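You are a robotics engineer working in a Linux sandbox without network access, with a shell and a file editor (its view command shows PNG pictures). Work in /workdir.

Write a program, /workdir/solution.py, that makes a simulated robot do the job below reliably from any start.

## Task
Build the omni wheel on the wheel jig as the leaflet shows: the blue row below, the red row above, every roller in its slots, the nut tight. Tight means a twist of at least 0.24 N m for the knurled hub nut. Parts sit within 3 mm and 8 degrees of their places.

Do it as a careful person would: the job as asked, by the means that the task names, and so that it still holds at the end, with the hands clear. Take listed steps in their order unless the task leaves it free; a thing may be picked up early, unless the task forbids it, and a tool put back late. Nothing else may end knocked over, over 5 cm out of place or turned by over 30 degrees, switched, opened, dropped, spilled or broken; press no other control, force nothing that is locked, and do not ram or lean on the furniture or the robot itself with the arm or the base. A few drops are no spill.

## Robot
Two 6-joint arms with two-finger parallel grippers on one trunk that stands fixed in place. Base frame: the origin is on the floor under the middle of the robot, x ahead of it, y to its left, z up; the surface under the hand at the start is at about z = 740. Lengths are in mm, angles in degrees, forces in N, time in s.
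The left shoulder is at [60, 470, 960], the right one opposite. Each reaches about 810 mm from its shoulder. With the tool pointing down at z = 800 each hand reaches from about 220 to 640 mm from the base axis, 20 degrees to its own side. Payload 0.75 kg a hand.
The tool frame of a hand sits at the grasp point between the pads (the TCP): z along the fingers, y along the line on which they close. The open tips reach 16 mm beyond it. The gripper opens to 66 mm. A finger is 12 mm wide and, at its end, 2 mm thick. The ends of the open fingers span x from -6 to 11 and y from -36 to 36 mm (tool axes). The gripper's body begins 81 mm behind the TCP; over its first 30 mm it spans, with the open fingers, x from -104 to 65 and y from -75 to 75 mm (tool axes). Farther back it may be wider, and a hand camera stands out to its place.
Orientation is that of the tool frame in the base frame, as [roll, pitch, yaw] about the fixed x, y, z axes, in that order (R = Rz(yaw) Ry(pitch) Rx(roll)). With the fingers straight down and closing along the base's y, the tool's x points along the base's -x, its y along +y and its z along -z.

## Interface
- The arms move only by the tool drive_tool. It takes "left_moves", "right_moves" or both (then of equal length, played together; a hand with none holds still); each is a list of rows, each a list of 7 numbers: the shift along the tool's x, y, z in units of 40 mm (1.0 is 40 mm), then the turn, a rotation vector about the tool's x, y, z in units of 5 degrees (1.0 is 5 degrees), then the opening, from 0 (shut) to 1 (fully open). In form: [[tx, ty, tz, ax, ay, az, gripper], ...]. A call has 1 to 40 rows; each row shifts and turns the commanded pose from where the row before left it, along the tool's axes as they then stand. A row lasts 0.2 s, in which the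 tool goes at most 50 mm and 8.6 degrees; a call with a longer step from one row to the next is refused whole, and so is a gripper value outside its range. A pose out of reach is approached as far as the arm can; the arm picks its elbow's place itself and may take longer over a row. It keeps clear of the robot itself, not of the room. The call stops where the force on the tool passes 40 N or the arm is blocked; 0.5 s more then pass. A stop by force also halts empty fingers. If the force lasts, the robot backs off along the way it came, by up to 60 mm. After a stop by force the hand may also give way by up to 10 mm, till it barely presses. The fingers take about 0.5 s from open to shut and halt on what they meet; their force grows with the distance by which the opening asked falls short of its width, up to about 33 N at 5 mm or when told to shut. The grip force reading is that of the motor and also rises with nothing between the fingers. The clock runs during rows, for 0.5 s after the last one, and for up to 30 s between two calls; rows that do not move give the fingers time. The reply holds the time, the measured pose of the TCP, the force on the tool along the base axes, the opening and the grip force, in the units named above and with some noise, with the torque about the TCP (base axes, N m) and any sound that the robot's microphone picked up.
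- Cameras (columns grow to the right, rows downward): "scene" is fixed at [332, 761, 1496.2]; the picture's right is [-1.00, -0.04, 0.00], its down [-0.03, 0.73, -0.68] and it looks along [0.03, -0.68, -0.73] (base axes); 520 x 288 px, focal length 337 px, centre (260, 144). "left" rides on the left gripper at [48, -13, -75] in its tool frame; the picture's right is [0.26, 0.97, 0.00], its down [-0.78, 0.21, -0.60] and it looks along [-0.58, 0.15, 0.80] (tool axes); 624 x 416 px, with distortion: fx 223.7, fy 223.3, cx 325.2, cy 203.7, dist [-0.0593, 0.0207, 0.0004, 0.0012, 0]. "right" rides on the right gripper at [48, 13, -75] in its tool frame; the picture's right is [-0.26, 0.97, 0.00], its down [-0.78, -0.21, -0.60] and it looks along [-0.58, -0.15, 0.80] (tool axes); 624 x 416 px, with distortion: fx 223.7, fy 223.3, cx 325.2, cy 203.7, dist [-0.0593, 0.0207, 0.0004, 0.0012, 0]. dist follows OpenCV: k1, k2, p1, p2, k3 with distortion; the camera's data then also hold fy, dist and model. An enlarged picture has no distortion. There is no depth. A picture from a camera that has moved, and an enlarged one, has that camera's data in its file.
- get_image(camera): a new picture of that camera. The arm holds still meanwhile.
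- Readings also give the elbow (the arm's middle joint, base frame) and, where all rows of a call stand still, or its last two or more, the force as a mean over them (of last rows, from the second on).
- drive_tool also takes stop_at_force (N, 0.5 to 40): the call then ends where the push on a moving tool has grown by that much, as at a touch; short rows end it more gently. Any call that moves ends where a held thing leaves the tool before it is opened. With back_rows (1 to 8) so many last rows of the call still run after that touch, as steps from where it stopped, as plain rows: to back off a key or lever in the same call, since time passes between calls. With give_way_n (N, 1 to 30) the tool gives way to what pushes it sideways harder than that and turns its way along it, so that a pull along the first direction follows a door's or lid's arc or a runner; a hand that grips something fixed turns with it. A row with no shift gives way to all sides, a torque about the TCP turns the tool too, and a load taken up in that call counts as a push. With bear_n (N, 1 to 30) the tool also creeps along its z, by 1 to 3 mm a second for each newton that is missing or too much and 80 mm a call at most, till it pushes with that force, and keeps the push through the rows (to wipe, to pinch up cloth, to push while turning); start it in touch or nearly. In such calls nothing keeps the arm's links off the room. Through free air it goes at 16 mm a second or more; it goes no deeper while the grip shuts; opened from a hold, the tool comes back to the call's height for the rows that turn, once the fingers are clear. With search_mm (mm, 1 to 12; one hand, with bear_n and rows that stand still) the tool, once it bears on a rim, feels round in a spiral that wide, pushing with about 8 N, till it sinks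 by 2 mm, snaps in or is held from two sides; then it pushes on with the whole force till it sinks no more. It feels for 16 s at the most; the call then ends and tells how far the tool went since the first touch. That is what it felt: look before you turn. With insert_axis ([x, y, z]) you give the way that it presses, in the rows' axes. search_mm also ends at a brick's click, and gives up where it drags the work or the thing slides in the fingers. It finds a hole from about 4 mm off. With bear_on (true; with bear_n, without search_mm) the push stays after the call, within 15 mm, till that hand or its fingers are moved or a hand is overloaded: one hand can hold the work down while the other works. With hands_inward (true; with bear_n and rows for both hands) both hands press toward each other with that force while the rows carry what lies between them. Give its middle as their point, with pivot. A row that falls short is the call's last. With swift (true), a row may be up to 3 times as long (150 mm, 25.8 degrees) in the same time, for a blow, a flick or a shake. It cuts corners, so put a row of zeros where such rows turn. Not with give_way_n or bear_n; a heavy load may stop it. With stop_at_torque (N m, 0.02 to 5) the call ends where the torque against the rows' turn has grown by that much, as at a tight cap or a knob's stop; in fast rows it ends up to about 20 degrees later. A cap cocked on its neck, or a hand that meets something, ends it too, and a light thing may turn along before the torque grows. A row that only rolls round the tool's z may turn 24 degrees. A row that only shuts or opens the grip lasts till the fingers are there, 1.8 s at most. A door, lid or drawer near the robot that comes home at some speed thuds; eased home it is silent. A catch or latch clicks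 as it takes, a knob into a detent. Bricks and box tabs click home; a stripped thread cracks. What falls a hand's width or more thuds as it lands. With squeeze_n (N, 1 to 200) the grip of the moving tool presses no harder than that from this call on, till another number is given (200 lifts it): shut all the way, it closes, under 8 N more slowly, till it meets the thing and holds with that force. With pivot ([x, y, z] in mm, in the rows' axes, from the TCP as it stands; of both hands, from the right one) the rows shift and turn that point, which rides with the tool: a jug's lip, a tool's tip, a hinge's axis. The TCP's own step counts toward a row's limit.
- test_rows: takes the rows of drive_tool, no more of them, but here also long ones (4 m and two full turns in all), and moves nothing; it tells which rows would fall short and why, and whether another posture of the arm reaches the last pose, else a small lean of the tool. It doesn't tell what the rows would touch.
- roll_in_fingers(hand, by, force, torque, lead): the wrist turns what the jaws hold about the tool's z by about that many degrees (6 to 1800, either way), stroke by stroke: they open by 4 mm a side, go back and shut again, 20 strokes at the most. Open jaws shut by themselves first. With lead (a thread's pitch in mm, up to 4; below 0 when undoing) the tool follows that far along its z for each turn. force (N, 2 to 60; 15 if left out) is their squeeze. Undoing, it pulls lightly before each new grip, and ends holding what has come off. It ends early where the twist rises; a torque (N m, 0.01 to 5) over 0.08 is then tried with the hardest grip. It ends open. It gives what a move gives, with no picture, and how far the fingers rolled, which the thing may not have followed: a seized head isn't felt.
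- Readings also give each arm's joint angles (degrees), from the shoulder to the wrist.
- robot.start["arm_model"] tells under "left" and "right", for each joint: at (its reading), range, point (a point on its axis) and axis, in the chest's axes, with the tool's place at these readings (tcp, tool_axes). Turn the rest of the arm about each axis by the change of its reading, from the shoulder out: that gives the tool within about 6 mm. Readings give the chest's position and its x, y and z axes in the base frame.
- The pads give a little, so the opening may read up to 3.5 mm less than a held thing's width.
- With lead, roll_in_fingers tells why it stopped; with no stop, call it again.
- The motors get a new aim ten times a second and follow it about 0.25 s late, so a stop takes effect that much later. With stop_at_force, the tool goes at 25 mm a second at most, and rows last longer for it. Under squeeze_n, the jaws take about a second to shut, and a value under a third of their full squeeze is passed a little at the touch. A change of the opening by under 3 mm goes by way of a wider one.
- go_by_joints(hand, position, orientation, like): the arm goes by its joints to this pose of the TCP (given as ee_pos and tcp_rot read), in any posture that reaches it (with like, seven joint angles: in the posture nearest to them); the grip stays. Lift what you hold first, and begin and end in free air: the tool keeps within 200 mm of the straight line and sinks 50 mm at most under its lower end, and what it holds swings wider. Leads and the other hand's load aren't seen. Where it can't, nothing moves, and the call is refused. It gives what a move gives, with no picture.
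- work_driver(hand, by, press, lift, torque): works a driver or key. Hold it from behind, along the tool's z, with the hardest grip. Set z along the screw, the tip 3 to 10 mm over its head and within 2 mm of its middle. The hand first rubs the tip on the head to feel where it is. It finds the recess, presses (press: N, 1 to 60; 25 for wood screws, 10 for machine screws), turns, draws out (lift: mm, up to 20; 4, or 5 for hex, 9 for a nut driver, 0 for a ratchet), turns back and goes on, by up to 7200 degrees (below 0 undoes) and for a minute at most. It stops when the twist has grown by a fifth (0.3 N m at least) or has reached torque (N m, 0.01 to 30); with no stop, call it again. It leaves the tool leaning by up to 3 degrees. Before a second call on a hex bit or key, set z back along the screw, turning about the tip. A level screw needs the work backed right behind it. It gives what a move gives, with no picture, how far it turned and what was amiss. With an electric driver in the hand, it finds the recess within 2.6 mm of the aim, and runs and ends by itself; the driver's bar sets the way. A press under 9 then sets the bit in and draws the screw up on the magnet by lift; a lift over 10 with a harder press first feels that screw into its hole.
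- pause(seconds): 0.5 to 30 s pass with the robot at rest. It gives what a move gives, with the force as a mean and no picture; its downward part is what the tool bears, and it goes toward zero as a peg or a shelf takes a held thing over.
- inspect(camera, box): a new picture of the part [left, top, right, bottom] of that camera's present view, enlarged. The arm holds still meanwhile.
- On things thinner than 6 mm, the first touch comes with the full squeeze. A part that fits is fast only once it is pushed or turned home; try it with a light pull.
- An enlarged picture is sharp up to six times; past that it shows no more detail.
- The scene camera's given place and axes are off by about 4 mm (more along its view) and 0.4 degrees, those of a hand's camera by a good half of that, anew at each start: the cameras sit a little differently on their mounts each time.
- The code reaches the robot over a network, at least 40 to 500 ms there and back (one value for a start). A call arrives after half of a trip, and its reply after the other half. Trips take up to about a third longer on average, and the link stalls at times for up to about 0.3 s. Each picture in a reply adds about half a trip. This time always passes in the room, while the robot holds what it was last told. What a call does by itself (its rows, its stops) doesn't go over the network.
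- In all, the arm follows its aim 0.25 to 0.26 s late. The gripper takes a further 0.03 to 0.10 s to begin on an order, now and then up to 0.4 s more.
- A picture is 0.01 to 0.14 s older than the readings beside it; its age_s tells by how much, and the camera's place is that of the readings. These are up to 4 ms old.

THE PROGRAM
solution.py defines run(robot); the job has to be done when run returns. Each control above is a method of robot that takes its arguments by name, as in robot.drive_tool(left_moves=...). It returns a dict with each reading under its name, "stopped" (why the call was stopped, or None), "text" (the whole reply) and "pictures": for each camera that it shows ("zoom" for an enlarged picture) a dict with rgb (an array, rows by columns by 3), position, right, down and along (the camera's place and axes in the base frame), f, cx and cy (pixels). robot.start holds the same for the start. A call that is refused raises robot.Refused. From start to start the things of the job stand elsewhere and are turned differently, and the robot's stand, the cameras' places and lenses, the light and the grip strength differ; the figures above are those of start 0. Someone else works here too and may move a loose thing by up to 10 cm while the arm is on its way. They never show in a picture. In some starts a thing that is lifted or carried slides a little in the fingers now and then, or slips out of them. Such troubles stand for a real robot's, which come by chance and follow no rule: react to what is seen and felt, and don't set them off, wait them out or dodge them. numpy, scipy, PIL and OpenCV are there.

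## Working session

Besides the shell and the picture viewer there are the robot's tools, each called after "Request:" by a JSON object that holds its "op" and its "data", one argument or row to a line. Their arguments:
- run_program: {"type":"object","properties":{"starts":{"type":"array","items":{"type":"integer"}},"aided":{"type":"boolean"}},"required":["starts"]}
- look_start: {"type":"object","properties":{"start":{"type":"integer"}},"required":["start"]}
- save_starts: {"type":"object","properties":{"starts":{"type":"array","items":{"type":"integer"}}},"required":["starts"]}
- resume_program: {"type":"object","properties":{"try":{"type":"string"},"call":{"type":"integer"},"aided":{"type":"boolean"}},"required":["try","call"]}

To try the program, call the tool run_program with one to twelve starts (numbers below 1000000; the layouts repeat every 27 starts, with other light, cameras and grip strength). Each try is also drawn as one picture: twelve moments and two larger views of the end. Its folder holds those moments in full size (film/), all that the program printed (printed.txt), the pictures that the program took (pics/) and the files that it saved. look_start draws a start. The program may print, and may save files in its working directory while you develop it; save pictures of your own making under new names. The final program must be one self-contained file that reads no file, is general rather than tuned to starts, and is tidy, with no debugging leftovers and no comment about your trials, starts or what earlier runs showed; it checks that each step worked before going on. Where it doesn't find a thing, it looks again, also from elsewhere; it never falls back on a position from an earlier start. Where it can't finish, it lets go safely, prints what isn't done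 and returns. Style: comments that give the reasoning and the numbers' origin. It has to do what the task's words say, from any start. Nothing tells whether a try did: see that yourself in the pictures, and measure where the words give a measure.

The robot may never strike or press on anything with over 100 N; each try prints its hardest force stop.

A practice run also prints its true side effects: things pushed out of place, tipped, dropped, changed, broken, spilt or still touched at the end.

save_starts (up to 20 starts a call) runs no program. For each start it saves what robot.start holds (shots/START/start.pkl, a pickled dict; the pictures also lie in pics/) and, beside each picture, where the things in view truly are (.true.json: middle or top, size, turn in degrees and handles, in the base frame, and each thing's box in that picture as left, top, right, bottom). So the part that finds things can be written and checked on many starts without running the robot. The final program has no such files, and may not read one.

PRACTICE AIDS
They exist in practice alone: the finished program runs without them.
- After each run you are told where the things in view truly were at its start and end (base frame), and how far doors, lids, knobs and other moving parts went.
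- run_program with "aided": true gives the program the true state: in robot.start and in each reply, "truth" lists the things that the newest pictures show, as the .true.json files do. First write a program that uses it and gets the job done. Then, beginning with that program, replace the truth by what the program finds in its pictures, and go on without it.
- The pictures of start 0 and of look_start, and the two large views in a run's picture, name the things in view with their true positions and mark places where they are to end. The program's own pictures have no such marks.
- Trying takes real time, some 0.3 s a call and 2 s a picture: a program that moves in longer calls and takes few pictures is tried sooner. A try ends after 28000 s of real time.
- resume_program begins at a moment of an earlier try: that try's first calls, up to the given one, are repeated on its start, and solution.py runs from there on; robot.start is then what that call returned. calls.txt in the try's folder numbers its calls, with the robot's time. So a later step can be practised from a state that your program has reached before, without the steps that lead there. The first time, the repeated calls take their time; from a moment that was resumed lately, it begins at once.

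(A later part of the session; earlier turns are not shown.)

```bash
cd /workdir && cat parts/5_plan.py
```

```text
# ------------------------------------------------------------------ planning

def round_kernel(radius):
    return cv2.getStructuringElement(cv2.MORPH_ELLIPSE, (2 * int(radius) + 1,) * 2)


def surroundings(overview, things):
    """The heights of what is on the table besides the job's things (1 mm cells), and where the table is bare."""
    yellow = cv2.morphologyEx((overview.blue < -0.25).astype(np.uint8), cv2.MORPH_OPEN, round_kernel(6))   # less the tape
    known = cv2.dilate(sum(footprint(thing.shape, thing.pose, overview.grid) for thing in things), round_kernel(6))
    other = ((overview.blue > 0.25) | (np.abs(overview.red) > 0.2) | (overview.light < -0.8) | yellow) & (known == 0)
    count, labels, boxes, _ = cv2.connectedComponentsWithStats(cv2.morphologyEx(other, cv2.MORPH_OPEN, round_kernel(1)))
    heights, bare = np.zeros(labels.shape, np.float32), overview.shown.copy()
    for label in range(1, count):
        left, _, width, _, area = boxes[label]
        if area > 60:
            bare &= labels != label
            if left + width >= labels.shape[1] - 2:     # a leaflet, which leans back from its foot
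                heights += 30 * (labels == label) + 5 * np.maximum.accumulate(labels == label, 1).cumsum(1)
            elif left > 2:                              # anything but the floor before the table's edge
                heights += 45 * (labels == label)
    return [image.repeat(2, 0).repeat(2, 1) for image in (TABLE + heights, bare)]


class Relief:
    """The heights of everything on the table, to keep the hand clear of it."""

    def __init__(self, heights, things):
        self.maps = {0: heights.copy()}
        solids = [apply(thing.pose, solid) for thing in things for solid in thing.shape.solids]
        for solid in sorted(solids, key=lambda solid: solid[:, 2].max()):
            cv2.fillConvexPoly(self.maps[0], cv2.convexHull((solid[:, :2] - BENCH[::2]).round().astype(np.int32)), solid[:, 2].max())

    def depth(self, points, margin=0):
        """How far the deepest of the points lies in the relief, once that is widened by the margin."""
        if margin not in self.maps:
            self.maps[margin] = cv2.dilate(self.maps[0], round_kernel(margin))
        rows, columns = self.maps[0].shape
        cells = np.clip((points[..., :2] - BENCH[::2]).round().astype(int), 0, (columns - 1, rows - 1))
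        return (self.maps[margin][cells[..., 1], cells[..., 0]] - points[..., 2]).max(-1)


def finger_points(width):
    levels = (16.5, 14, 11, 7, 2, -4, -11, -20, -30, -42, -56)
    sections = np.array([np.interp(levels, FINGER[::-1, 0], column) for column in FINGER[::-1].T]).T
    points = np.concatenate([box(np.linspace(x0, x1, 4), (y0 + width / 2, y1 + width / 2), [z]) for z, x0, x1, y0, y1 in sections])
    return np.r_[points, points * [1, -1, 1]]


# The gripper's body, its two cameras and its motor (tool frame).
BLOCKS = (((-25, 40), (-80, 80), (-98, -72)), ((44, 68), (-25, 25), (-92, -70)),
          ((-118, -40), (-25, 25), (-140, -92)), ((-40, 20), (-40, 40), (-200,)))
BODY = np.concatenate([box(*[np.linspace(a, b, int((b - a) / 20) + 2) for a, b in (xs, ys)], zs) for xs, ys, zs in BLOCKS])
BODY_CORNERS = np.concatenate([box(*block) for block in BLOCKS])


def near_trunk(arm, q):
    """Whether the robot would refuse these postures: test_rows puts its own base at x < 180, z < 860."""
    body = apply(arm.frames(q, False)[-1], BODY_CORNERS)
    return ((body[..., 0] < 185) & (body[..., 2] < 875)).any(-1)


# For each upright part: the width that is gripped and the height of the fingertips over its foot.
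# The washer's second height serves where it lies on the table instead of its stand.
HOLDS = {"hub": (22, 42), "disc": (54, 2.5), "cover": (38, 7.5), "washer": (36, -2.5, 1.5), "nut": (33.4, 4)}


def pinch(height, lean):
    """A tool pose that closes along y, leans about y and reaches down to a height."""
    corner = 5.25 * np.clip(lean / 45, -1, 1)      # the more lean, the nearer to the tips' lower corner
    rise = (5.25 - abs(corner)) * abs(np.sin(np.radians(lean)))
    return shift(z=height + rise) @ ry(180 - lean) @ shift(*-TIP - [corner, 0, 0])


def grasps(name):
    """The ways to hold a part: (tool pose in its frame, width, cost)."""
    kind = name.split()[-1]
    if kind == "roller":
        # By the pins' ends the fingers stay out of the disc's pocket; the barrel allows other leans.
        return ([(rz(90) @ rx(skew) @ ry(180) @ shift(*[aside, 0, 2.5 + 0.3 * abs(skew)] - TIP), 34.6, cost)
                 for skew, aside, cost in ((0, 0, 0), (0, -2, 0.4), (0, 2, 0.4), (-6, 0, 1.5), (6, 0, 1.5))]
                + [(pinch(-3.5, lean), 22.2, 6) for lean in range(-55, 56, 5)])
    width, *heights = HOLDS[kind]
    return [(rz(spin) @ pinch(height, lean), width, 10 * rank) for rank, height in enumerate(heights)
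            for lean in range(-54, 55, 3) for spin in ((70, 90, 110) if kind == "cover" else (90,))]


# Shallow and askew grips, to fetch a roller from a tight corner or from the end of the arm's reach.
TIGHT_GRASPS = [(rz(spin) @ pinch(height, lean), width, 3 * (height + 3) + abs(spin) / 4)
                for spin, width in ((0, 22.2), (-20, 24), (20, 24), (-40, 29), (40, 29), (-65, 33), (65, 33))
                for lean in range(-54, 55, 6) for height in (-3, -0.5, 2.5)]
# A toppled hub is taken across its hexagon's corners, which then lie level.
TOPPLED_GRASPS = [(inv(TOPPLED["hub"]) @ shift(along) @ rz(spin) @ pinch(5 - along / 7, lean), 25.4, abs(along) / 5)
                  for along in (-12, 0, 10) for spin in (0, 180) for lean in range(-42, 43, 7)]
FAR = 1000.0      # the cost of a pose that the hand cannot take


def symmetries(name):
    if name == "roller":
        return np.concatenate([rz(flip) @ rx(np.arange(0, 360, 5)) for flip in (0, 180)])
    return rz(np.arange(0, 360, 10 if name in ("washer", "nut") else 60))


def nearest(name, target, pose):
    """Of all the poses in which a part fills a target, the one nearest to its pose."""
    return min(target @ symmetries(name), key=lambda other: norm(between(other, pose)))


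def levelled(thing):
    """The thing's pose; a lying roller's is spun about its pins till z points up."""
    if thing.name != "roller" or abs(thing.pose[2, 0]) > 0.9:
        return thing.pose
    return thing.pose @ rx(np.degrees(np.arctan2(-thing.pose[2, 1], thing.pose[2, 2])))


def strain(arm, tools, fingers, relief):
    """The cost of tool poses: of leaning, of joints near their limits and of coming near to things."""
    spare = np.minimum(arm.spare(tools), arm.spare(shift(z=60) @ tools))
    lean = np.degrees(np.arccos(np.clip(-tools[:, 2, 2], -1, 1)))
    cost = np.where(spare > 0, (lean / 25) ** 2 + (np.maximum(20 - spare, 0) / 9) ** 2 + 4 * np.maximum(1.5 - spare, 0), FAR)
    fit = cost < FAR
    if fit.any():
        tips, body = apply(tools[fit], fingers), apply(tools[fit], BODY)
        cost[fit] += FAR * (np.maximum(relief.depth(tips), relief.depth(body, 3) + 6) > 0)
        cost[fit] += FAR * near_trunk(arm, arm.joints(tools[fit]))
        cost[fit] += 2 * np.clip(relief.depth(tips, 3) + 1.5, 0, 4) + 0.2 * np.clip(relief.depth(body, 12) + 20, 0, 20)
    return cost


class Options:
    """For each way that an arm may hold a part at a pose: the least cost, and the tool pose that has it.

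    The fingers open `gap` wider than the part. A roller that `drops` into its slots is let go
    as low as the fingers can come: from over 12 mm its barrel could land on the pocket's edge.
    It may be tilted a little, about the barrel's lower side, which enters the pocket first.
    """

    def __init__(self, arm, name, ways, pose, relief, gap, drops=False):
        self.arm, self.ways, self.pose, self.gap, self.tools = arm, ways, pose, gap, []
        self.costs = np.zeros(len(ways))
        poses = np.concatenate([pose @ shift(z=-7) @ ry(tilt) @ shift(z=7) @ symmetries(name)
                                for tilt in (range(-15, 16, 5) if drops else (0,))])
        if name == "roller":        # Of its spins about the pins, only those are of use that bring the hand from above.
            poses = poses[poses[:, 2, 2] + poses[:, 2, 0] ** 2 > 0.49]
        for way, (grasp, width, cost) in enumerate(ways):
            tools, fingers = poses @ grasp, finger_points(min(width + gap, OPEN))
            if drops:
                rise = np.maximum(relief.depth(apply(tools, fingers), 1) + 0.7, 0)
                tools[:, 2, 3] += rise
                cost = cost + (rise / 7) ** 3 + FAR * (rise > 19) + (poses[:, 2, 0] / 0.1) ** 2 + (poses[:, 2, 0] / 0.15) ** 4
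            cost = cost + strain(arm, tools, fingers, relief)
            self.costs[way] = cost.min()
            self.tools.append(tools[cost.argmin()])


class Move:
    """The best way for one arm to take a part and put it down, from its options at both ends."""

    def __init__(self, picks, places, extra=0):
        way = np.argmin(picks.costs + places.costs)
        self.arm, self.target, self.cost = picks.arm, places.pose, picks.costs[way] + places.costs[way] + extra
        self.width, self.gap, self.pick, self.place = picks.ways[way][1], picks.gap, picks.tools[way], places.tools[way]


WIDE_GAP, NARROW_GAP = 11, 5


def rests(arms, part, relief, bare):
    """Poses on the bare table where the part could be put down and taken up anew."""
    free = (bare & (relief.maps[0] <= TABLE)).astype(np.uint8)
    room = cv2.distanceTransform(np.pad(free, 1), cv2.DIST_L2, 3)[1:-1:5, 1:-1:5] - (48 if part.name in PLATES else 18)
    grid, poses = level_grid(BENCH, TABLE + 11 * (part.name == "roller"), 5), []
    # Beyond some 560 mm from its shoulder a hand has to lean.
    efforts = [(np.maximum(np.abs(norm(grid[..., :2] - arm.shoulder[:2], axis=2) - 480) - 80, 0) / 70) ** 2 for arm in arms]
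    for effort, count in ((efforts[0] + efforts[1], 3), (efforts[0], 1), (efforts[1], 1)):
        cost = effort + (np.maximum(60 - room, 0) / 18) ** 2 + FAR * (room < 12) + np.abs(grid[..., 1]) / 300
        cost += (np.maximum(340 - grid[..., 0], 0) / 20) ** 2       # away from the trunk and the table's edge
        for _ in range(count):
            row, column = np.unravel_index(cost.argmin(), cost.shape)
            if cost[row, column] < FAR:
                poses += list(shift(*grid[row, column]) @ rz(np.arange(0, SEARCH[part.name][1], 20)))
            cv2.circle(cost, (int(column), int(row)), 10, FAR, -1)
    return poses


def plan(arms, part, seat, relief, bare, future, failures):
    """The next move that brings the part to its seat: straight there, or to a rest on the table first.

    Without a seat the part just goes to a rest. Rests keep clear of the `future` relief.
    After repeated failures chance has a say, so that another grasp gets its turn.
    """
    def options(pose, gap, ways=grasps(part.name), room=relief, drops=False):
        return [Options(arm, part.name, ways, pose, room, gap, drops) for arm in arms]

    def least(ends):
        return min(end.costs.min() for end in ends)

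    def chance(count):
        return 30 * (failures > 1) * (DICE.random(count) < 0.7)

    picks, places, moves = options(levelled(part), WIDE_GAP), None, []
    for end in picks:
        end.costs += chance(len(end.costs))
    if seat is not None:
        places = options(seat, NARROW_GAP, drops=part.name == "roller")
        moves = list(map(Move, picks, places))
    # A second grasp is worth its risk only where the direct way costs much more than its two ends need.
    tight = part.name == "roller" and least(picks) > 22
    if seat is None or tight or min(move.cost for move in moves) > least(picks) + least(places) + 8:
        if tight:
            costs = np.min([end.costs for end in options(levelled(part), NARROW_GAP + 2, TIGHT_GRASPS)], 0)
            ways = [TIGHT_GRASPS[way] for way in np.argsort(costs + chance(len(costs)))[:6]]
            picks = options(levelled(part), NARROW_GAP + 2, ways)
        for rest in rests(arms, part, future, bare):
            there = options(rest, WIDE_GAP, room=future)
            onward = min(move.cost for move in map(Move, there, places or there))
            ends = options(rest, NARROW_GAP, picks[0].ways) if tight else there
            moves += [Move(pick, end, 6 + min(onward, FAR / 2)) for pick, end in zip(picks, ends)]
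    return min(moves, key=lambda move: move.cost)


def plan_righting(arms, hub, relief, bare, future):
    """The next move that stands a toppled hub up: the hand leans one way to take it and the other way to set it down.

    Where no hand can lean the way that the hub points, it is first turned round as it lies.
    """
    def options(pose, gap, room=future):
        return [Options(arm, "hub", TOPPLED_GRASPS, pose, room, gap) for arm in arms]

    def righting(picks):
        return min((move for ends in upright for move in map(Move, picks, ends)), key=lambda move: move.cost)

    spots, picks = rests(arms, hub, future, bare), options(hub.pose, WIDE_GAP, relief)
    upright = [options(spot, NARROW_GAP) for spot in spots]
    moves = [righting(picks)]
    if moves[0].cost > 30:
        for spot, angle in itertools.product(spots[::3], range(0, 360, 60)):
            there = options(spot @ rz(angle) @ TOPPLED["hub"], WIDE_GAP)
            onward = 20 + righting(there).cost
            moves += [Move(pick, end, onward) for pick, end in zip(picks, there)]
    return min(moves, key=lambda move: move.cost)


def route(arm, goal, relief, load, lowest):
    """Joint postures from here to the goal, raised by the shoulder as far as hand and load need to pass."""
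    path = np.linspace(arm.q, goal, int((np.abs(goal - arm.q) / [1.5, 2, 2, 4, 4, 8]).max()) + 2)
    points, lifts = np.r_[finger_points(arm.width)[::3], BODY, load], np.arange(0, 30, 1.5)
    need = np.zeros(len(path))
    for lift in lifts:
        raised = path - [0, lift, 0, 0, 0, 0]
        places = apply(arm.frames(raised)[-1], points)
        need[(relief.depth(places, 16) > -14) | (places[..., 2].min(1) < lowest) | near_trunk(arm, raised)] = lift + 1.5
    need = np.minimum(np.maximum.accumulate(need), np.maximum.accumulate(need[::-1])[::-1])
    path[:, 1] -= np.max([need, np.r_[need[1:], 0], np.r_[0, need[:-1]]], 0)
    return [*path, goal]


def viewpoints(arm, point, distance, count, relief):
    """Tool poses with a free sight of a point, from steeply above and from sides as different as the arm can reach."""
    choices = box(range(-30, 51, 10), range(-30, 31, 15), (-90, 0, 90))
    tools = np.array([gaze(arm, point, distance * farther, *angles) for farther in (1, 1.4) for angles in choices])
    sights = (tools @ arm.mount)[:, :3, 3] - point
    cost = 0.1 * strain(arm, shift(z=-20) @ tools, finger_points(OPEN), relief) + FAR * (arm.spare(tools) < 3)
    cost += 3 * norm(sights, axis=1) / distance
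    sights = unit(sights)
    cost += 4 * (relief.depth(point + sights[:, None] * np.arange(25, 90, 8)[:, None], 8) > 0)
    chosen = [np.argmin(cost + 10 * (1 - sights[:, 2]))]
    cost += 30 * np.maximum(0.82 - sights[:, 2], 0)
    while len(chosen) < count:
        cost[chosen] += 10
        chosen.append(np.argmin(cost - 4 * norm(sights[:, None] - sights[chosen], axis=2).min(1)))
    return [tools[i] for i in chosen if cost[i] < FAR / 15]


def best_stroke(arm, nut, relief):
    """The longest easy turn about the nut's axis: its cost, the first tool pose in the nut's frame, its angle.

    Where the jig is too far for an upright hand, the leaning hand swings round the nut like a spanner.
    """
    strokes = []
    for lean in range(-54, 55, 3):
        ways = rz(np.arange(360, -241, -5)) @ pinch(HOLDS["nut"][1], lean)
        cost = strain(arm, nut @ ways, finger_points(HOLDS["nut"][0] + WIDE_GAP), relief)
        cost[1:] += FAR * (np.abs(np.diff(arm.joints(nut @ ways), axis=0)).max(1) > 30)
        for angle in range(45, 241, 15):
            worst = np.lib.stride_tricks.sliding_window_view(cost, angle // 5 + 1).max(1)
            strokes.append((worst.min() + 1000 / angle, ways[worst.argmin()], angle))
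    return min(strokes, key=lambda stroke: stroke[0])
```

```bash
cd /workdir && sed -n 1,340p parts/6_job.py
```

```text
# ------------------------------------------------------------------- the job

# The leaflet's steps: a part, what it goes on, and its seat there. The heights add up the parts'
# thicknesses from the hub's flange. The nut first rests on the stud's end, THREAD above the washer.
STACK = {"blue disc": shift(z=10), "blue cover": shift(z=20), "red disc": shift(z=35) @ rz(30),
         "red cover": shift(z=45) @ rz(30), "washer": shift(z=60), "nut": shift(z=71.5)}
SOCKET = shift(z=28) @ rz(30)
POCKETS = rz(np.arange(6) * 60) @ shift(39, 0, 7) @ rz(90)
STEPS = [("hub", "jig", SOCKET)] + [step for name, seat in STACK.items() for step in
                                    [(name, "hub", seat)] + [("roller", name, pocket) for pocket in POCKETS if "disc" in name]]
THREAD, PITCH = 7.5, 1.5
# Twists in N m: a free nut reads under 0.1. The aim lies above the task's measure by thrice the reading's noise.
BEARING, TIGHT, AIMED_TWIST = 0.15, 0.24, 0.36
RIM = 57.0          # the wheel's radius over its rollers, and 6 mm to spare
PATIENCE = 5400     # seconds: more than twice what the job takes


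class Job:
    def __init__(self, robot):
        self.arms = [Arm(robot, "left"), Arm(robot, "right")]
        self.things, self.doubtful, self.steps, self.twist = [], [], list(STEPS), 0
        self.held = self.grasp = self.working = None      # the grasp is the tool's pose in the held part's frame
        self.clutter, self.bare = level_grid(BENCH, TABLE, 1)[..., 2].copy(), np.ones((1, 1), bool)

    def the(self, name):
        return next(thing for thing in self.things if thing.name == name)

    def loose(self, *names):
        return [thing for thing in self.things if thing.name in names and not thing.mounted]

    def lack(self, name):
        """How many things of this name are still to be found."""
        return (12 if name == "roller" else 1) - sum(thing.name == name for thing in self.things)

    def top(self):
        """The wheel's uppermost plate, or before there is one its hub: it shows how the whole wheel stands."""
        return max((thing for thing in self.things if thing.mounted and thing.shape.radius > 30),
                   key=lambda thing: thing.pose[2, 3], default=None)

    def off_axis(self, points):
        return norm((points - self.the("jig").middle)[..., :2], axis=-1)

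    def under_rim(self, part):
        """How far a part reaches into the circle of the wheel."""
        return RIM - self.off_axis(apply(part.pose, part.shape.corners)).min()

    def relief(self, *without):
        return Relief(self.clutter, [thing for thing in self.things if thing not in (*without, self.held)])

    def future(self, *without):
        """The relief with the finished wheel on the jig."""
        hub = self.the("jig").pose @ SOCKET
        wheel = [Thing(name, hub @ seat) for name, seat in STACK.items()] + [Thing("hub", hub)]
        return Relief(self.relief(*without).maps[0], wheel)

    def travel(self, arm, goal, lowest=TABLE):
        """Go to a posture over everything on the way; the other arm makes room first."""
        if self.working not in (None, arm):
            self.travel(self.working, PARKED, TABLE + 120)
        self.working = arm
        load = apply(inv(self.grasp), self.held.shape.corners[::3]) if self.held else BODY[:0]
        arm.follow(route(arm, goal, self.relief(), load, lowest), 0.6 if self.held else 1)
        arm.start_at(arm.aim)       # relative rows let the commanded pose drift by millimetres

    # ---- looking

    def scan(self, scatter):
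        """Pictures of the whole work place, a wide and a narrow one from each pose."""
        views = []
        for arm in self.arms[::-1]:
            for pose in survey_poses(arm, scatter):
                self.travel(arm, arm.joints(pose))
                views += [arm.view([0, 0, 624, 416]), arm.view([156, 0, 468, 208])]
        return views

    def look_around(self, point, distance, radius, count):
        arm, views = min(self.arms, key=lambda arm: norm(arm.shoulder - point)), []
        for tool in viewpoints(arm, point, distance, count, self.relief()):
            self.travel(arm, arm.joints(tool), TABLE + 90)
            views.append(arm.look(point, radius))
        return views

    def examine(self, part):
        """Whether close pictures show the part about where it is taken to be; they refine its pose and the wheel's."""
        near = self.off_axis(part.middle) < RIM
        views = self.look_around(part.middle, 190, 72 if near else part.shape.radius + 25, 3)
        group = [thing for thing in self.things if near and (thing.mounted or thing.name == "jig") and thing is not part]
        part.expect(2, 2, 6)
        adjust(list(itertools.product([*group, part], views)), [*self.things, part], (3, 2, 1.2, 0.8))
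        part.score = agreement(part, views, self.things, 0.5)[0]
        note("examined", self.working.robot.n, part.name, part.middle, part.score, len(views))
        return part.score > (0.2 if part.name == "roller" else 0.4)

    def gather(self, names, views, overview=None, sure=1, place=None):
        """Add the lacking things of these names; finds that agree less than `sure` must stand a close look."""
        finds = []
        for name in filter(self.lack, names):
            guesses = [*wheel_guesses(name, self.things), *(table_guesses(name, overview, self.things) if overview else ())]
            finds += find(name, guesses, views, self.things, self.lack(name))
            if place is not None and all(thing.score < 0.45 for thing in finds):
                finds += find(name, fallen_guesses(name, place, self.things), views, self.things, 1)
        for thing in distinct(finds):
            if self.lack(thing.name) and thing.score > max(sure, 0.13):
                self.admit(thing)
            elif self.lack(thing.name) and thing.score > 0.12 and all(norm(thing.middle - other.middle) > 2 for other in self.doubtful):
                self.examine(thing)
                self.doubtful.append(thing)
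                self.admit_doubtful(0.42)

    def admit(self, thing):
        self.things.append(thing)
        note("found", thing.name, thing.middle, thing.score)
        cell = (thing.middle[:2] - BENCH[::2]).astype(int).tolist()
        cv2.circle(self.clutter, cell, int(thing.shape.radius) + 10, TABLE, -1)
        if thing.name == "washer" and abs(thing.pose[2, 3] - TABLE - 14) < 2.5:
            self.things.append(Thing("stand", shift(*thing.pose[:2, 3], TABLE)))

    def admit_doubtful(self, least=0.3):
        """A roller on the black jig agrees no better than that plate's corners do, so it has to wait for better finds."""
        for thing in distinct(self.doubtful):
            if thing.score > max(least, 0.4 * (thing.name != "roller")) and self.lack(thing.name) and all(
                    norm(thing.middle - other.middle) > 15 for other in self.things if other.name == thing.name):
                self.admit(thing)

    def survey(self):
        """Find everything and calibrate the arms, each by means of the other, from large things to small."""
        for scatter in (False, True, True):
            views = self.scan(scatter)
            calibrate_roughly(self.arms, views)
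            self.things, overview = [], Overview(views[::2])
            for names in (["jig"], ["tray"], ["board"], ["blue disc", "red disc", "blue cover", "red cover"]):
                self.gather(names, views[::2], overview, 0)
            if not self.lack("jig") and len(self.things) > 4:
                break
        else:
            raise Trouble("the jig and the discs are not to be seen")
        calibrate_finely(self.arms, views, self.things)
        overview = Overview(views)
        self.clutter, self.bare = surroundings(overview, self.things)
        for _ in range(2):      # what is found first refines the calibration for what is still lacking
            self.gather(["hub", "washer", "nut"], views, overview, 0.45)
            self.gather(["roller"], views, overview, 0.35)
            calibrate_finely(self.arms, views, [thing for thing in self.things if thing.name != "stand"])
        self.admit_doubtful()
        self.clutter, self.bare = surroundings(overview, self.things)

    def inspect_jig(self):
        """The jig's square plate leaves two ways for its six-sided socket to be turned; close pictures decide."""
        jig = self.the("jig")
        views = self.look_around(apply(jig.pose, 34 * UP), 170, 62, 3)
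        jig.expect(2, 1, 0.5)
        adjust([(jig, view) for view in views], self.things, (3, 2, 1.2, 0.8))
        sockets = [Thing("socket", jig.pose @ rz(angle)) for angle in (0, 90)]
        note("socket", [100 * agreement(socket, views, (), 0.8)[0] for socket in sockets], heading(jig.pose[:, 0]), between(jig.expected, jig.pose))
        jig.expect(1, 1, 0.5, max(sockets, key=lambda socket: agreement(socket, views, (), 0.8)[0]).pose)

    def move_wheel(self, motion):
        """Note that the wheel has moved, with all that lies on it."""
        for thing in self.things:
            if thing.mounted or thing.middle[2] > TABLE + 35 and self.off_axis(thing.middle) < RIM:
                thing.expect(1, 1, 0.7, motion @ thing.pose)

    def inspect_wheel(self):
        """Close pictures of the wheel from all sides. They also show whether it is tilted or turned in its socket."""
        views, top = self.look_around(apply(self.the("jig").pose, 55 * UP), 190, 80, 5), self.top()
        if not top:
            return views
        foot = nearest("hub", self.the("jig").pose @ SOCKET, self.the("hub").pose)
        on_hub, others, fits = inv(self.the("hub").pose) @ top.pose, [thing for thing in self.things if thing is not top], []
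        tipped = [nudge(foot, np.r_[0, 0, 0.25 * norm(tilt), tilt]) @ on_hub for tilt in box(*[range(-24, 25, 6)] * 2, [0])]
        for poses, spins in (([top.pose], (-3, 0, 3)), (tipped, range(-30, 30, 5))):
            fit = max((Thing(top.name, pose) for pose in poses),
                      key=lambda fit: seek(fit, views, (), 4, (-2, 0, 2, 4), box([0], [0], spins), 2))
            fit.expect(3, 2, 3)
            for reaches in ((3, 2), (2, 1.2, 0.8)):
                self.move_wheel(fit.pose @ inv(top.pose))
                adjust([(fit, view) for view in views], others, reaches)
            fits.append((agreement(fit, views, others)[0], fit.pose))
            note("wheel", self.working.robot.n, between(foot @ on_hub, fit.pose), fits[-1][0])
            if fits[-1][0] > 0.38:
                break
        score, pose = max(fits, key=lambda fit: fit[0])
        self.move_wheel((pose if score > 0.25 else foot @ on_hub) @ inv(top.pose))
        return views

    def search(self, name, place):
        """Look for a lost part on the wheel, round a place and all over the table, till it is found."""
        self.doubtful, bare = [], (self.bare & (self.relief().maps[0] <= TABLE))[::2, ::2]
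        close = self.inspect_wheel() if self.off_axis(place) < 130 else []
        self.gather([name], close)
        if self.lack(name):
            views = self.look_around(np.array([*np.clip(place[:2], (320, -420), (680, 560)), TABLE]), 280, 170, 5)
            self.gather([name], close + views, views and Overview(views, bare), place=place)
        if self.lack(name):
            views = self.scan(True)
            self.gather([name], views, Overview(views, bare), place=place)
        self.admit_doubtful()

    def observe(self, arm, thing, span):
        """Fit a thing's pose to a new picture, if need be searching within `span` mm. Gives the agreement."""
        view, before, fits = arm.look(thing.middle, thing.shape.radius + span + 8), thing.pose, []
        for reach in (0, span):
            thing.pose = before
            seek(thing, [view], self.things, reach, [0], [(0, 0, 0)], 1.0)
            thing.expect(5, 0.7, 1.5)
            adjust([(thing, view)], self.things, (2, 1.2, 0.8))
            fits.append((agreement(thing, [view], self.things, 0.5)[0], thing.pose))
        score, pose = max(fits, key=lambda fit: fit[0])
        note("saw", arm.robot.n, thing.name, between(before, pose), score)
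        thing.expect(1, 1, 1, pose if score > 0.25 else before)
        return score

    def hidden(self, arm, tool):
        """Whether at this pose of the hand something, such as the hub, stands between its camera and the held part."""
        corners = apply(tool @ inv(self.grasp), self.held.shape.corners[::3])
        return self.relief().depth(np.linspace(corners, (tool @ arm.mount)[:3, 3], 20)[1:]).max() > 0

    def feel(self, arm):
        """See how the held part sits in the fingers."""
        part = self.held
        view = arm.look(apply(arm.pose @ inv(self.grasp), part.shape.middle), part.shape.radius + 8)
        fits = []
        for slid in (False, True):
            part.pose = view.tool @ inv(self.grasp)
            if slid:
                turns = box(range(-24, 25, 6), range(-45, 46, 9) if part.name == "roller" else [0], [0])
                seek(part, [view], (), 6, range(-8, 5, 2), turns[:, :2] @ [view.tool[:3, 1], UP], 1.2)
            part.expect(1.5, 1.5, 5)
            adjust([(part, view)], (), (3, 2, 1.2, 0.8))
            fits.append((agreement(part, [view], (), 0.5)[0] - 0.05 * slid, part.pose))
            if fits[0][0] > 0.4:
                break
        score, part.pose = max(fits, key=lambda fit: fit[0])
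        note("in hand", arm.robot.n, between(inv(self.grasp), inv(view.tool) @ part.pose), [100 * fit[0] for fit in fits], (inv(view.tool) @ part.pose)[:3, 3], arm.width)
        if score < 0.2:
            raise Trouble(f"the {part.name} has shifted in the fingers")
        self.grasp = inv(part.pose) @ view.tool
        # No picture shows a round part's spin, so it counts as square to the hand.
        if part.name == "roller":
            self.grasp = rx(np.degrees(np.arctan2(-self.grasp[1, 2], -self.grasp[2, 2]))) @ self.grasp
        elif part.name in ("washer", "nut"):
            self.grasp = rz(-heading(self.grasp[:, 1])) @ self.grasp

    # ---- handling

    def lower(self, arm, goal, heights, across=0.8):
        """Come down through these heights over the goal, but no farther once something bears the hand."""
        for height in heights:
            arm.creep(shift(z=height) @ goal, across)
            note("  at", height, tip_step(arm.goal, arm.pose), between(arm.goal, arm.pose)[3:5], arm.push)
            if arm.push > 6 and tip_step(arm.goal, arm.pose)[3] > 4:
                break

    def pick(self, part, move):
        arm, grasp = move.arm, inv(levelled(part)) @ move.pick
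        above = apply(part.pose, part.shape.corners)[:, 2].max() - apply(move.pick, TIP)[2] + 16
        self.travel(arm, arm.joints(shift(z=above) @ move.pick @ shift(z=-60)), TABLE + 90)
        if self.observe(arm, part, 10) < 0.2:
            raise Trouble(f"the {part.name} is not where it was")
        arm.follow([arm.above(levelled(part) @ grasp, above + rise) for rise in (22, 11, 0)], 0.4)
        if self.observe(arm, part, 3) < 0.1:        # so close, the fingers hide much of it
            raise Trouble(f"the {part.name} is not where it was")
        tool = levelled(part) @ grasp
        if part.name == "washer" and apply(grasp, TIP)[2] > 0:
            tool = shift(z=-3) @ tool       # the tips shut along the table
        arm.grip(move.width + move.gap)
        self.lower(arm, tool, [above - 8])
        arm.settle(1.2)
        self.lower(arm, tool, [*np.arange(above - 16, 9, -9), 6, 2.5, 0])
        arm.settle(0.8, 1.2)
        note("closing", tip_step(arm.goal, arm.pose), arm.push)
        arm.grip(0, 20)
        note("closed", tip_step(arm.goal, arm.pose), arm.width, arm.reply[arm.side + "_grip_force"])
        # A roller that is taken askew may turn till the fingers have its barrel or its pins.
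        if not (18 < arm.width < 37 if part.name == "roller" else -4.5 < arm.width - move.width < 2):
            raise Trouble(f"the fingers missed the {part.name}")
        inside = inv(arm.pose) @ levelled(part)
        inside[1, 3] = inv(grasp)[1, 3]       # the fingers centre what they shut on
        self.held, self.grasp = part, inv(inside)
        if self.top() and self.top().name in PLATES and part.middle[2] < TABLE + 35 and self.under_rim(part) > 0:
            outward = unit((part.middle - self.the("jig").middle)[:2]) * self.under_rim(part)      # or it would tip the wheel
            arm.follow([arm.joints(shift(*outward * share, 1) @ arm.pose) for share in (0.5, 1)], 0.3)
            arm.settle(1.5)
        arm.rise(max(self.relief().depth((arm.pose @ inv(self.grasp))[None, :3, 3]), 8) + 18)      # off a post or the hub
        if not self.hidden(arm, arm.pose):
            self.feel(arm)

    def ending(self, arm, target, drops=False):
        """The cost of putting the held part down at a target as it now sits in the fingers, and the tool's pose."""
        ends = Options(arm, self.held.name, [(self.grasp, arm.width + 1, 0)], target, self.relief(), NARROW_GAP, drops)
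        return ends.costs[0], ends.tools[0]

    def put(self, arm, target, holder=None):
        """Bring the held part to a target, on the table or on its holder, and let go."""
        part, drops = self.held, holder is not None and self.held.name == "roller"
        # Fingers that reach below the part let it go that much higher.
        for rise in (0, 2, 4, 6):
            cost, tool = self.ending(arm, shift(z=rise) @ target, drops)
            if cost < FAR:
                break
        else:
            raise Trouble(f"the {part.name} cannot be put down as it is held")
        note("goal cost", cost, rise)
        aimed, entry = tool @ inv(self.grasp), 0
        if holder and not drops:
            entry = max(apply(holder.pose, holder.shape.corners)[:, 2].max() - aimed[2, 3], 0)
        high = next((rise for rise in range(18, 68, 10) if not self.hidden(arm, shift(z=entry + rise - 3) @ tool)), 68)
        self.travel(arm, arm.above(tool, entry + high + 22))
        for last in (False, False, True):
            arm.follow([arm.above(tool, entry + high + rise) for rise in (10, 0)], 0.3)
            self.feel(arm)
            turned = norm(between(tool, aimed @ self.grasp)[3:5]) > 2.5
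            tool = aimed @ self.grasp
            if turned and arm.spare(tool) < -1:
                raise Trouble(f"the {part.name} has turned in the fingers")
            if turned or high > 18:
                arm.follow([arm.above(tool, entry + rise) for rise in range(max(high - 10, 38 * turned), 17, -10)], 0.3)
            if drops:       # The hub has play in its socket, so the disc may have turned.
                before = holder.pose
                if self.observe(arm, holder, 0) < 0.15:
                    raise Trouble(f"the {holder.name} is not where it was")
                aimed = holder.pose @ inv(before) @ aimed
            if self.insert(arm, part.name, aimed, entry) or not holder:
                break
            if last:
                raise Trouble(f"the {part.name} does not go down")
            arm.rise(entry + high + 22 - tip_step(tool, arm.pose)[3])
        part.pose = nearest(part.name, target, aimed)
        self.let_go(arm)

    def insert(self, arm, name, aimed, entry):
        """Lower the held part to a pose, `entry` mm below where it meets its holder. Tells whether it may be let go."""
        tool = aimed @ self.grasp
        self.lower(arm, tool, entry + np.array([11, 7, 4] if entry else [12, 8, 5]))
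        arm.settle(0.8)
        if entry > 20:      # The stud leaves room for one more trim before the hexagon begins.
            self.lower(arm, tool, entry - np.array([3, 9]))
            arm.settle(0.8)
```

```bash
cd /workdir && sed -n 341,660p parts/6_job.py; cat dev/t_common.py dev/t_job.py dev/t_chaos.py dev/logw.py dev/chaos.json
```

```text
            entry -= 13
        self.lower(arm, tool, np.linspace(entry + 4, 0, int(entry / 7) + 3)[1:], 0.4 if entry else 0.8)
        arm.settle(*(3, 1.5) if entry else (0.8, 1.2))
        note("down", tip_step(tool, arm.pose), between(tool, arm.pose)[3:5], arm.push)
        # Rollers have play along their pins, so a cover's arm may land on one. A turn to and fro frees it.
        # So near its seat it is let go in any case: a pull would jam it on the hexagon and lift the wheel.
        keyed = entry and name not in ("washer", "nut")
        for _ in range(3):
            if keyed and 2 < tip_step(tool, arm.pose)[3] < 10:
                for spin in (5, 0, -5, 0):
                    arm.creep(aimed @ rz(spin) @ self.grasp, 0.2, 0)
                note("wiggled", tip_step(tool, arm.pose), between(tool, arm.pose)[3:5], arm.push)
        miss = tip_step(tool, arm.pose)
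        return -4.5 < miss[3] < (3.2 if name == "hub" else 10 if keyed else 6) and (entry or norm(miss[:2]) < 1.8)

    def let_go(self, arm):
        """Open a little, rise over all that is round the fingers, and only then open wide."""
        self.held = None
        arm.grip(arm.width + 1 + NARROW_GAP)
        arm.rise(np.clip(self.relief().depth(apply(arm.pose, [TIP]), 12), 15, 70) + 14)
        arm.opening = OPEN

    def back_off(self):
        """After a trouble: set down what the hand may still hold, and get it into free air."""
        arm = self.working
        for last in (False, False, True):
            try:
                arm.pause()
                if self.held and arm.width > 10 and not last:
                    arm.rise(np.clip(self.relief().depth(apply(arm.pose, [TIP]), 12), 0, 70) + 25)
                    arm.start_at(arm.aim)
                    spots = rests(self.arms, self.held, self.future(), self.bare)
                    self.put(arm, min(spots, key=lambda spot: self.ending(arm, shift(z=4) @ spot)[0]))
                else:
                    self.let_go(arm)
                    arm.start_at(arm.aim)
                return
            except Trouble as trouble:
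                print(f"While backing off: {trouble}.")

    def recover(self, trouble):
        note("TROUBLE", self.working.robot.n, trouble, self.working.pose[:3, 3])
        print(f"Looking again: {trouble}.")
        self.back_off()
        if self.working.reply["time"] > PATIENCE:
            raise Trouble("the job has taken too long")

    def carry(self, part, holder, seat, failures):
        """One move of a part toward its seat on the holder, or without these to a rest. Tells whether it worked."""
        # The fingers reach below the washer, so it is let go a little above its seat.
        target = holder and holder.pose @ seat @ shift(z=3.5 * (part.name == "washer"))
        if part.name == "hub" and part.pose[2, 2] < 0.5:
            move = plan_righting(self.arms, part, self.relief(part), self.bare, self.future(part))
        else:
            move = plan(self.arms, part, target, self.relief(part), self.bare, self.future(part), failures)
        note("== plan", move.arm.robot.n, part.name, part.middle, move.arm.side, move.cost, move.width, move.target is target, np.degrees(np.arccos(-0.99999 * np.array([move.pick[2, 2], move.place[2, 2]]))))
        if move.cost >= FAR and self.examine(part):
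            if holder and failures > 1:
                raise Trouble(f"no hand can get at the {part.name}")
            return False
        try:
            if move.cost >= FAR:
                raise Trouble(f"the {part.name} is not where it was")
            self.pick(part, move)
            self.put(move.arm, move.target, holder if move.target is target else None)
            if move.target is target:
                part.pose = part.pose @ shift(z=-3.5 * (part.name == "washer"))
                if not (self.examine(part) and sits(part, holder.pose @ seat)):
                    raise Trouble(f"the {part.name} is not in its seat")
            return True
        except Trouble as trouble:
            if self.held:
                part.pose = move.arm.pose @ inv(self.grasp)
            place = part.middle
            self.recover(trouble)
            self.things.remove(part)
            if self.off_axis(place) < 130 <= self.off_axis(part.middle):       # it has been set down elsewhere
                self.inspect_wheel()
            self.search(part.name, part.middle)
            return False

    def easiest(self, part, relief):
        return [Options(arm, part.name, grasps(part.name), levelled(part), relief, WIDE_GAP) for arm in self.arms]

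    def clear_jig(self):
        """Move away the small parts that lie on the wheel or that its growth would make hard to take."""
        def in_the_way(part):
            now, later = [min(end.costs.min() for end in self.easiest(part, relief)) for relief in reliefs]
            return self.under_rim(part) > -3 or later > min(now + 8, 22) and self.off_axis(part.middle) < 200

        small = self.loose("roller", "nut")
        failures, reliefs = 0, (self.relief(*small), self.future(*small))
        for _ in range(10):
            parts = list(filter(in_the_way, self.loose("roller", "nut")))
            if failures > len(parts) or not parts:
                break
            failures += not self.carry(parts[failures % len(parts)], None, None, failures)

    def choose(self, parts, seat):
        """The roller that suits a pocket best; one that has strayed onto the wheel goes first."""
        places = [Options(arm, "roller", grasps("roller"), seat, self.relief(*parts), NARROW_GAP, True) for arm in self.arms]

        def cost(part):
            picks = self.easiest(part, self.relief(part))
            least = min(end.costs.min() for end in picks)
            return (min(move.cost for move in map(Move, picks, places)) - 0.7 * min(least, 20) + FAR * (least >= FAR)
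                    - 4 * FAR * (part.middle[2] > TABLE + 40))
        return min(parts, key=cost)

    def reach_for(self, arm, tool, width):
        """Bring the open fingers round something of this width on top of the wheel."""
        self.travel(arm, arm.above(tool, 45))
        arm.opening = width + WIDE_GAP
        arm.follow([arm.above(tool, rise) for rise in (30, 16)], 0.3)
        arm.settle(1.5)
        self.lower(arm, tool, (10, 4))

    def stands(self):
        """Whether the wheel is upright and down in its socket."""
        top, foot = self.top(), self.the("jig").pose @ SOCKET
        return not top or top.pose[2, 2] > np.cos(np.radians(2.5)) and self.the("hub").pose[2, 3] < foot[2, 3] + 3

    def level_wheel(self):
        """A light push on the rim can wedge the hub askew in its socket: lift it by its top and set it in anew."""
        for _ in range(3):
            if self.stands():
                return
            hub, wheel = self.the("hub"), [thing for thing in self.things if thing.mounted]
            askew, seat = hub.pose, nearest("hub", self.the("jig").pose @ SOCKET, hub.pose)
            self.move_wheel(seat @ inv(askew))
            nuts = [thing for thing in wheel if thing.name == "nut"]
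            width, height = (33.4, nuts[0].pose[2, 3] - seat[2, 3] + 4) if nuts else (16, 65)
            ways = np.concatenate([symmetries("nut") @ pinch(height, lean) for lean in range(-54, 55, 6)])
            fingers = finger_points(width + WIDE_GAP)
            costs = {arm: strain(arm, seat @ ways, fingers, self.relief(hub, *nuts))
                     + strain(arm, askew @ ways, fingers, self.relief(*wheel)) for arm in self.arms}
            arm = min(costs, key=lambda arm: costs[arm].min())
            self.grasp = ways[costs[arm].argmin()]
            note("== level", self.working.robot.n, between(seat, askew), costs[arm].min())
            try:
                if costs[arm].min() >= FAR:
                    raise Trouble("no hand can get at the hub")
                self.reach_for(arm, askew @ self.grasp, width)
                arm.creep(askew @ self.grasp)
                arm.settle(1, 1.2)
                arm.grip(0)
                way = between(askew, shift(z=8) @ seat)
                arm.follow([arm.joints(nudge(askew, share * way) @ self.grasp) for share in np.linspace(0.2, 1, 5)], 0.3)
                arm.follow([arm.above(seat @ self.grasp, rise) for rise in (35, 22)], 0.3)
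                self.insert(arm, "hub", seat, 6)
                self.let_go(arm)
            except Trouble as trouble:
                self.recover(trouble)
            self.inspect_wheel()

    def mount(self, name, holder, seat):
        failures, worked = 0, False
        for _ in range(14):
            for part in self.things:
                if part.name == name and (norm((holder.pose @ seat - part.pose)[:3, 3]) < 10 if part.mounted
                                          else sits(part, holder.pose @ seat)):
                    part.mounted = True
                    part.expect(1, 1, 0.7)
                    return
            self.level_wheel()
            if not self.loose(name):
                self.search(name, holder.middle)
                if not self.loose(name):
                    raise Trouble(f"no {name} is to be seen")
                continue
            parts = self.loose(name)
            part = self.choose(parts, holder.pose @ seat) if name == "roller" else parts[0]
            if "cover" in name and not worked:      # One that fell or stuck may have pushed a roller out.
                if self.under_rim(part) > 0:
                    failures += not self.carry(part, None, None, failures)
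                    continue
                self.check_row(self.top())
                self.clear_jig()
            worked = self.carry(part, holder, seat, failures)
            failures += not worked
        raise Trouble(f"the {name} does not go into its seat")

    def check_row(self, disc):
        """Before a cover hides them: see that the disc still has all its rollers, and replace what it has lost."""
        views = self.inspect_wheel()
        for part in [thing for thing in self.things if thing.name == "roller" and thing.mounted]:
            if apply(inv(disc.pose), part.middle)[2] > 0:
                note("row", part.middle, agreement(part, views, self.things)[0])
                if agreement(part, views, self.things)[0] < 0.2 and not self.examine(part):
                    self.things.remove(part)
        if self.lack("roller"):
            self.search("roller", disc.middle)
        for pocket in POCKETS:
            self.mount("roller", disc, pocket)

    def turn_nut(self, arm, tool, first, last, gap):
        """One stroke from one angle to another, with the nut `gap` above the washer. Gives the angle reached.

        The twist rises over the last 70 degrees or so. Fingers that slip on the knurl roll the nut
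        sideways and would tip the wheel, so the steps get short and end where the twist rises no more.
        """
        angle, peak = first, (-1, first)
        while angle < last and self.twist < AIMED_TWIST and (self.twist < BEARING or angle - peak[1] < 20):
            step = min(5 if self.twist > BEARING else 15 if gap - angle * PITCH / 360 < 1.5 else 60, last - angle)
            arm.follow(arm.joints(tool(np.linspace(angle, angle + step, int(step / 6) + 2)[1:])))
            angle, twists = angle + step, [arm.twist]
            while len(twists) < 3 and np.mean(twists) > max(self.twist, BEARING):
                arm.pause()
                twists.append(arm.twist)
            peak = max(peak, (np.mean(twists), angle))
            self.twist = max(self.twist, peak[0])
            note("  turn", angle, np.multiply(twists, 100), tip_step(arm.goal, arm.pose), arm.width, arm.reply[arm.side + "_grip_force"])
        return angle

    def screw_down(self, nut, hub):
        """Run the nut down and tighten it, stroke by stroke, with the hardest grip."""
        seat = shift(*nut.pose[:2, 3], (hub.pose @ STACK["nut"])[2, 3] - THREAD)
        strokes = {arm: best_stroke(arm, seat, self.relief(nut)) for arm in self.arms}
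        arm = min(strokes, key=lambda arm: strokes[arm][0])
        cost, grasp, span = strokes[arm]
        note("== stroke", arm.robot.n, arm.side, cost, span, np.degrees(np.arccos(-0.99999 * grasp[2, 2])))
        if cost >= FAR:
            raise Trouble("no hand can turn the nut")
        gap, width, tries = nut.pose[2, 3] - seat[2, 3], HOLDS["nut"][0], 0

        def tool(angle, rise=0):
            return shift(z=max(gap, 0) + rise) @ seat @ rz(-angle) @ grasp

        self.reach_for(arm, tool(0), width)
        # The thread may take a turn or two to catch.
        while gap > -4 * PITCH:
            arm.creep(tool(8 * (tries % 4)))
            arm.settle(1.2, 1.5)
            arm.grip(0)
            if abs(arm.width - width) > 4:
                raise Trouble("the fingers missed the nut")
            angle = self.turn_nut(arm, tool, 8 * (tries % 4), span, gap)
            gap -= angle * PITCH / 360
            tries += self.twist > BEARING
            if self.twist > AIMED_TWIST or tries == 8 or tries >= 4 and self.twist > (TIGHT + AIMED_TWIST) / 2:
                break
            # Each new try on the tight nut meets the knurl at another angle.
            arm.grip(width + WIDE_GAP)
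            arm.start_at(arm.aim)
            back = arm.joints(tool(np.linspace(angle, 8 * (tries % 4), int(angle / 12) + 2), 9))
            arm.follow([*back, arm.above(tool(8 * (tries % 4)), 4)])
        nut.pose = shift(z=max(gap, 0) if self.twist > BEARING else THREAD) @ seat
        self.let_go(arm)

    def tighten(self):
        nut, hub = self.the("nut"), self.the("hub")
        for _ in range(3):
            try:
                self.level_wheel()
                self.screw_down(nut, hub)
            except Trouble as trouble:
                self.recover(trouble)
                self.inspect_wheel()
            if not self.examine(nut):
                self.things.remove(nut)
                self.search("nut", hub.middle)
                if self.lack("nut") or norm(self.the("nut").middle[:2] - hub.middle[:2]) > 4:
                    self.mount("nut", hub, STACK["nut"])
                nut = self.the("nut")
            if sits(nut, hub.pose @ STACK["nut"] @ shift(z=-THREAD)) and self.twist > TIGHT:
                return
            self.twist = 0
        raise Trouble("the nut does not get tight")

    def build(self):
        for arm in self.arms:
            arm.begin()
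        self.survey()
        self.inspect_jig()
        while self.steps:
            name, holder, seat = self.steps[0]
            if name == "hub" and self.lack("roller"):      # it may lie on the jig
                self.search("roller", self.the("jig").middle)
            if name in ("hub", "blue disc"):
                self.clear_jig()
            self.mount(name, self.the(holder), seat)
            del self.steps[0]
        self.tighten()
        self.inspect_wheel()
        self.level_wheel()
        if not self.stands():
            raise Trouble("the wheel stands askew in the jig's socket")

    def withdraw(self):
        """Leave the hands empty and clear of the wheel."""
        for _ in range(3):
            try:
                if self.working:
                    self.travel(self.working, PARKED, TABLE + 120)
                return
            except Trouble:
                self.back_off()


def sits(part, seat):
    """Whether a part is in its seat. A pin beside its slot lifts a roller by 2.5 mm and tilts it by 9 degrees."""
    local = inv(seat) @ part.pose
    axis = 0 if part.name == "roller" else 2
    askew = np.degrees(np.arccos(min(abs(local[axis, axis]), 1)))
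    note(*(("   sits", part.name, local[:3, 3], askew) if norm(local[:3, 3]) < 25 else ()))
    return norm(local[:2, 3]) < 2.8 and -2.5 < local[2, 3] < 2.2 and askew < 7


def run(robot):
    job = Job(robot)
    try:
        job.build()
        print(f"The wheel is built; the nut took a twist of {job.twist:.2f} N m.")
    except Trouble as trouble:
        left = [name for name, _, _ in job.steps] + ["tightening the nut"] * bool(job.twist < TIGHT)
        print(f"Not done, as {trouble}. Still lacking: {', '.join(left) or 'nothing else'}.")
        if job.working:
            job.back_off()
    job.withdraw()

import sys,os,pickle,traceback,time,json,fcntl,resource,ctypes,gc; sys.path.insert(0,'/workdir/dev')
from logw import Log
def fmt(w):
    if isinstance(w,(list,tuple,np.ndarray)):
        try: return '['+' '.join('%.1f'%x for x in np.ravel(w))+']'
        except Exception: return str(w)
    return '%.2f'%w if isinstance(w,(float,np.floating)) else str(w)
def note(*words):
    if words:
        with open('notes.txt','a') as f: f.write(' '.join(map(fmt,words))+'\n')
def dump(job):
    R=job.arms[0].robot;k=len(STEPS)-len(job.steps)
    S=dict(k=k,n=R.n,arms=[{a:b for a,b in vars(x).items() if a not in('robot','reply','begin')} for x in job.arms],things=[{a:b for a,b in vars(t).items() if a!='shape'} for t in job.things],
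      clutter=job.clutter[::2,::2].astype(np.int16),bare=job.bare[::2,::2],working=job.working and job.working.side)
    pickle.dump(S,open('state%04d.pkl'%R.n,'wb'));gc.collect();ctypes.CDLL('libc.so.6').malloc_trim(0)
    note('#### STATE',k,'call',R.n,'wall %.0f cpu %.0f mem %.0f'%(time.time()-R.t0,time.process_time(),resource.getrusage(0).ru_maxrss/1e3))
def restore(job,f):
    S=pickle.load(open(f,'rb'));job.arms[0].robot.n=S['n']
    for a,d in zip(job.arms,S['arms']):
        vars(a).update(d)
        if a.side==S['working']: job.working=a
    for d in S['things']:
        t=Thing(d['name'],d['pose']);vars(t).update(d);job.things.append(t)
    job.clutter,job.bare=[x.repeat(2,0).repeat(2,1) for x in (S['clutter'].astype(np.float32),S['bare'])];del job.steps[:S['k']]
_run,_Job=run,Job
def locked(f):
    def g(*a,**k):
        with open('/tmp/heavy%d.lock'%(os.getpid()%2),'w') as h:
            fcntl.flock(h,fcntl.LOCK_EX);r=f(*a,**k);ctypes.CDLL('libc.so.6').malloc_trim(0);return r
    return g
calibrate_roughly,Overview=locked(calibrate_roughly),locked(Overview)
class Job(_Job):
    stop=99
    def mount(s,*a):
        if s.steps and a[0]==s.steps[0][0]: dump(s)
        if len(STEPS)-len(s.steps)>=s.stop: raise Trouble('test over')
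        super().mount(*a)
    def tighten(s): dump(s);super().tighten()
    def clear_jig(s): dump(s);super().clear_jig()
    def build(s):
        R=s.arms[0].robot
        if R.start['time']>1:
            for a in s.arms: a.pause();a.begin=lambda:None
            F=json.load(open('/workdir/dev/cfg.json'))
            restore(s,F['state']);s.survey=s.inspect_jig=lambda:None
            for a in s.arms: a.pause();a.opening=OPEN;a.start_at(a.q+a.lag(a.q,0))
            exec(F['code'],globals(),{'s':s})
        super().build()
    def withdraw(s): super().withdraw();dump(s);note('END twist',s.twist,'steps left',len(s.steps))
def run(robot):
    try: _run(Log(robot))
    except BaseException as e: note(traceback.format_exc());print(repr(e)[:300])
# practice only: drop parts on purpose to exercise the recovery
CH=json.load(open('/workdir/dev/chaos.json'));RNG=np.random.default_rng(int(os.getcwd().split('start')[-1])+CH.get('seed',0))
_Job2=Job
class Job(_Job2):
    stop=CH['stop']
    left=dict(CH['drops'])
    def travel(s,arm,goal,lowest=TABLE):
        p=s.held
        if p and s.left.get(p.name,0)>0 and RNG.random()<CH['p'].get(p.name,1):
            s.left[p.name]-=1
            path=route(arm,goal,s.relief(),apply(inv(s.grasp),p.shape.corners[::3]),lowest)
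            k=max(1,int(len(path)*RNG.uniform(0,CH['far'])));arm.follow(path[:k],.6)
            note('CHAOS drop',arm.robot.n,p.name,(arm.pose@inv(s.grasp))[:3,3],k/len(path))
            arm.opening=min(arm.width+12,OPEN);arm.follow(path[k-1:k+3],.6);arm.grip(0,20)
            raise Trouble('chaos: the held thing left the tool')
        super().travel(arm,goal,lowest)
    def search(s,name,place):
        dump(s);note('SEARCH',s.arms[0].robot.n,name,place);super().search(name,place)
        note('SEARCHED',s.arms[0].robot.n,name,'LOST' if s.lack(name) else 'ok')
    def scan(s,scatter):
        if scatter and CH.get('trial'): raise Trouble('chaos: no scan')
        return super().scan(scatter)
    def lack(s,name): return super().lack(name)-s.gone.count(name)
    gone=[]
    def mount(s,name,holder,seat):
        if not CH.get('trial') or len(STEPS)-len(s.steps)<CH['after']: return super().mount(name,holder,seat)
        for name in CH['trial']:
            if not s.loose(name): continue
            part=s.loose(name)[RNG.integers(len(s.loose(name)))]
            try:
                for k in range(3):
                    s.left[name]=int(k<2)
                    holder,seat=(s.top(),POCKETS[RNG.integers(6)]) if name=='roller' else (s.the('hub'),STACK[name])
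                    note('TRIAL',k,name,part.middle,np.degrees(np.arccos(min(1,part.pose[2,2]))))
                    n=len(s.things);ok=s.carry(part,*((holder,seat) if k<2 else (None,None)),0)
                    if part in s.things and not ok: note('STUCK',name,part.middle);break
                    if k==2: note('FINAL',name,ok)
                    part=s.things[-1]
            except Trouble as e:
                note('GAVE UP',s.arms[0].robot.n,name,e)
                if s.lack(name): s.gone.append(name)
            s.left[name]=0
        raise Trouble('test over')
print=lambda *a:None
import pickle,time
class Watchdog(BaseException): pass
class Log:
    """wraps robot; keeps replies without pixels (pics are in pics/NNN_cam.png)"""
    def __init__(s,robot):
        s._r=robot; s.start=robot.start; s.Refused=robot.Refused; s.n=0; s.t0=time.time(); s.f=open('log.pkl','wb'); s.put('start',{},robot.start)
    def put(s,n,kw,r):
        r=dict(r); r['pictures']={c:{k:v for k,v in p.items() if k!='rgb'} for c,p in r.get('pictures',{}).items()}
        pickle.dump((n,kw,r),s.f); s.f.flush()
    def __getattr__(s,n):
        def f(**kw):
            s.n+=1
            if s.n>2800 or time.time()-s.t0>4500: raise Watchdog('watchdog %d %.0f'%(s.n,time.time()-s.t0))
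            try: r=getattr(s._r,n)(**kw)
            except s.Refused as e: s.put(n,kw,{'text':'REFUSED '+str(e)}); raise
            s.put(n,kw,r); return r
        return f
def load(d,pics=True):
    import cv2
    out=[];f=open(d+'/log.pkl','rb')
    while True:
        try: out.append(pickle.load(f))
        except EOFError: break
    if pics:
        import glob
        F=sorted(glob.glob(d+'/pics/*_zoom.png'),key=lambda f:int(f.split('/')[-1].split('_')[0]))
        Z=[(i,r['pictures']['zoom']) for i,(n,kw,r) in enumerate(out) if n=='inspect' and 'zoom' in r['pictures']]
        if F and F[0].split('/')[-1].startswith('000'): F=F[1:]
        for (i,p),f in zip(Z,F):
            p['file']=f
            if pics is True or i in pics: p['rgb']=cv2.imread(f)[...,::-1].copy()
    return out
class Fake:
    def __init__(s,start): s.start=start
{"stop":99,"drops":{},"p":{},"far":1.0,"after":2,"trial":["red cover","blue cover","red disc","roller","roller","nut","roller","washer"]}
```

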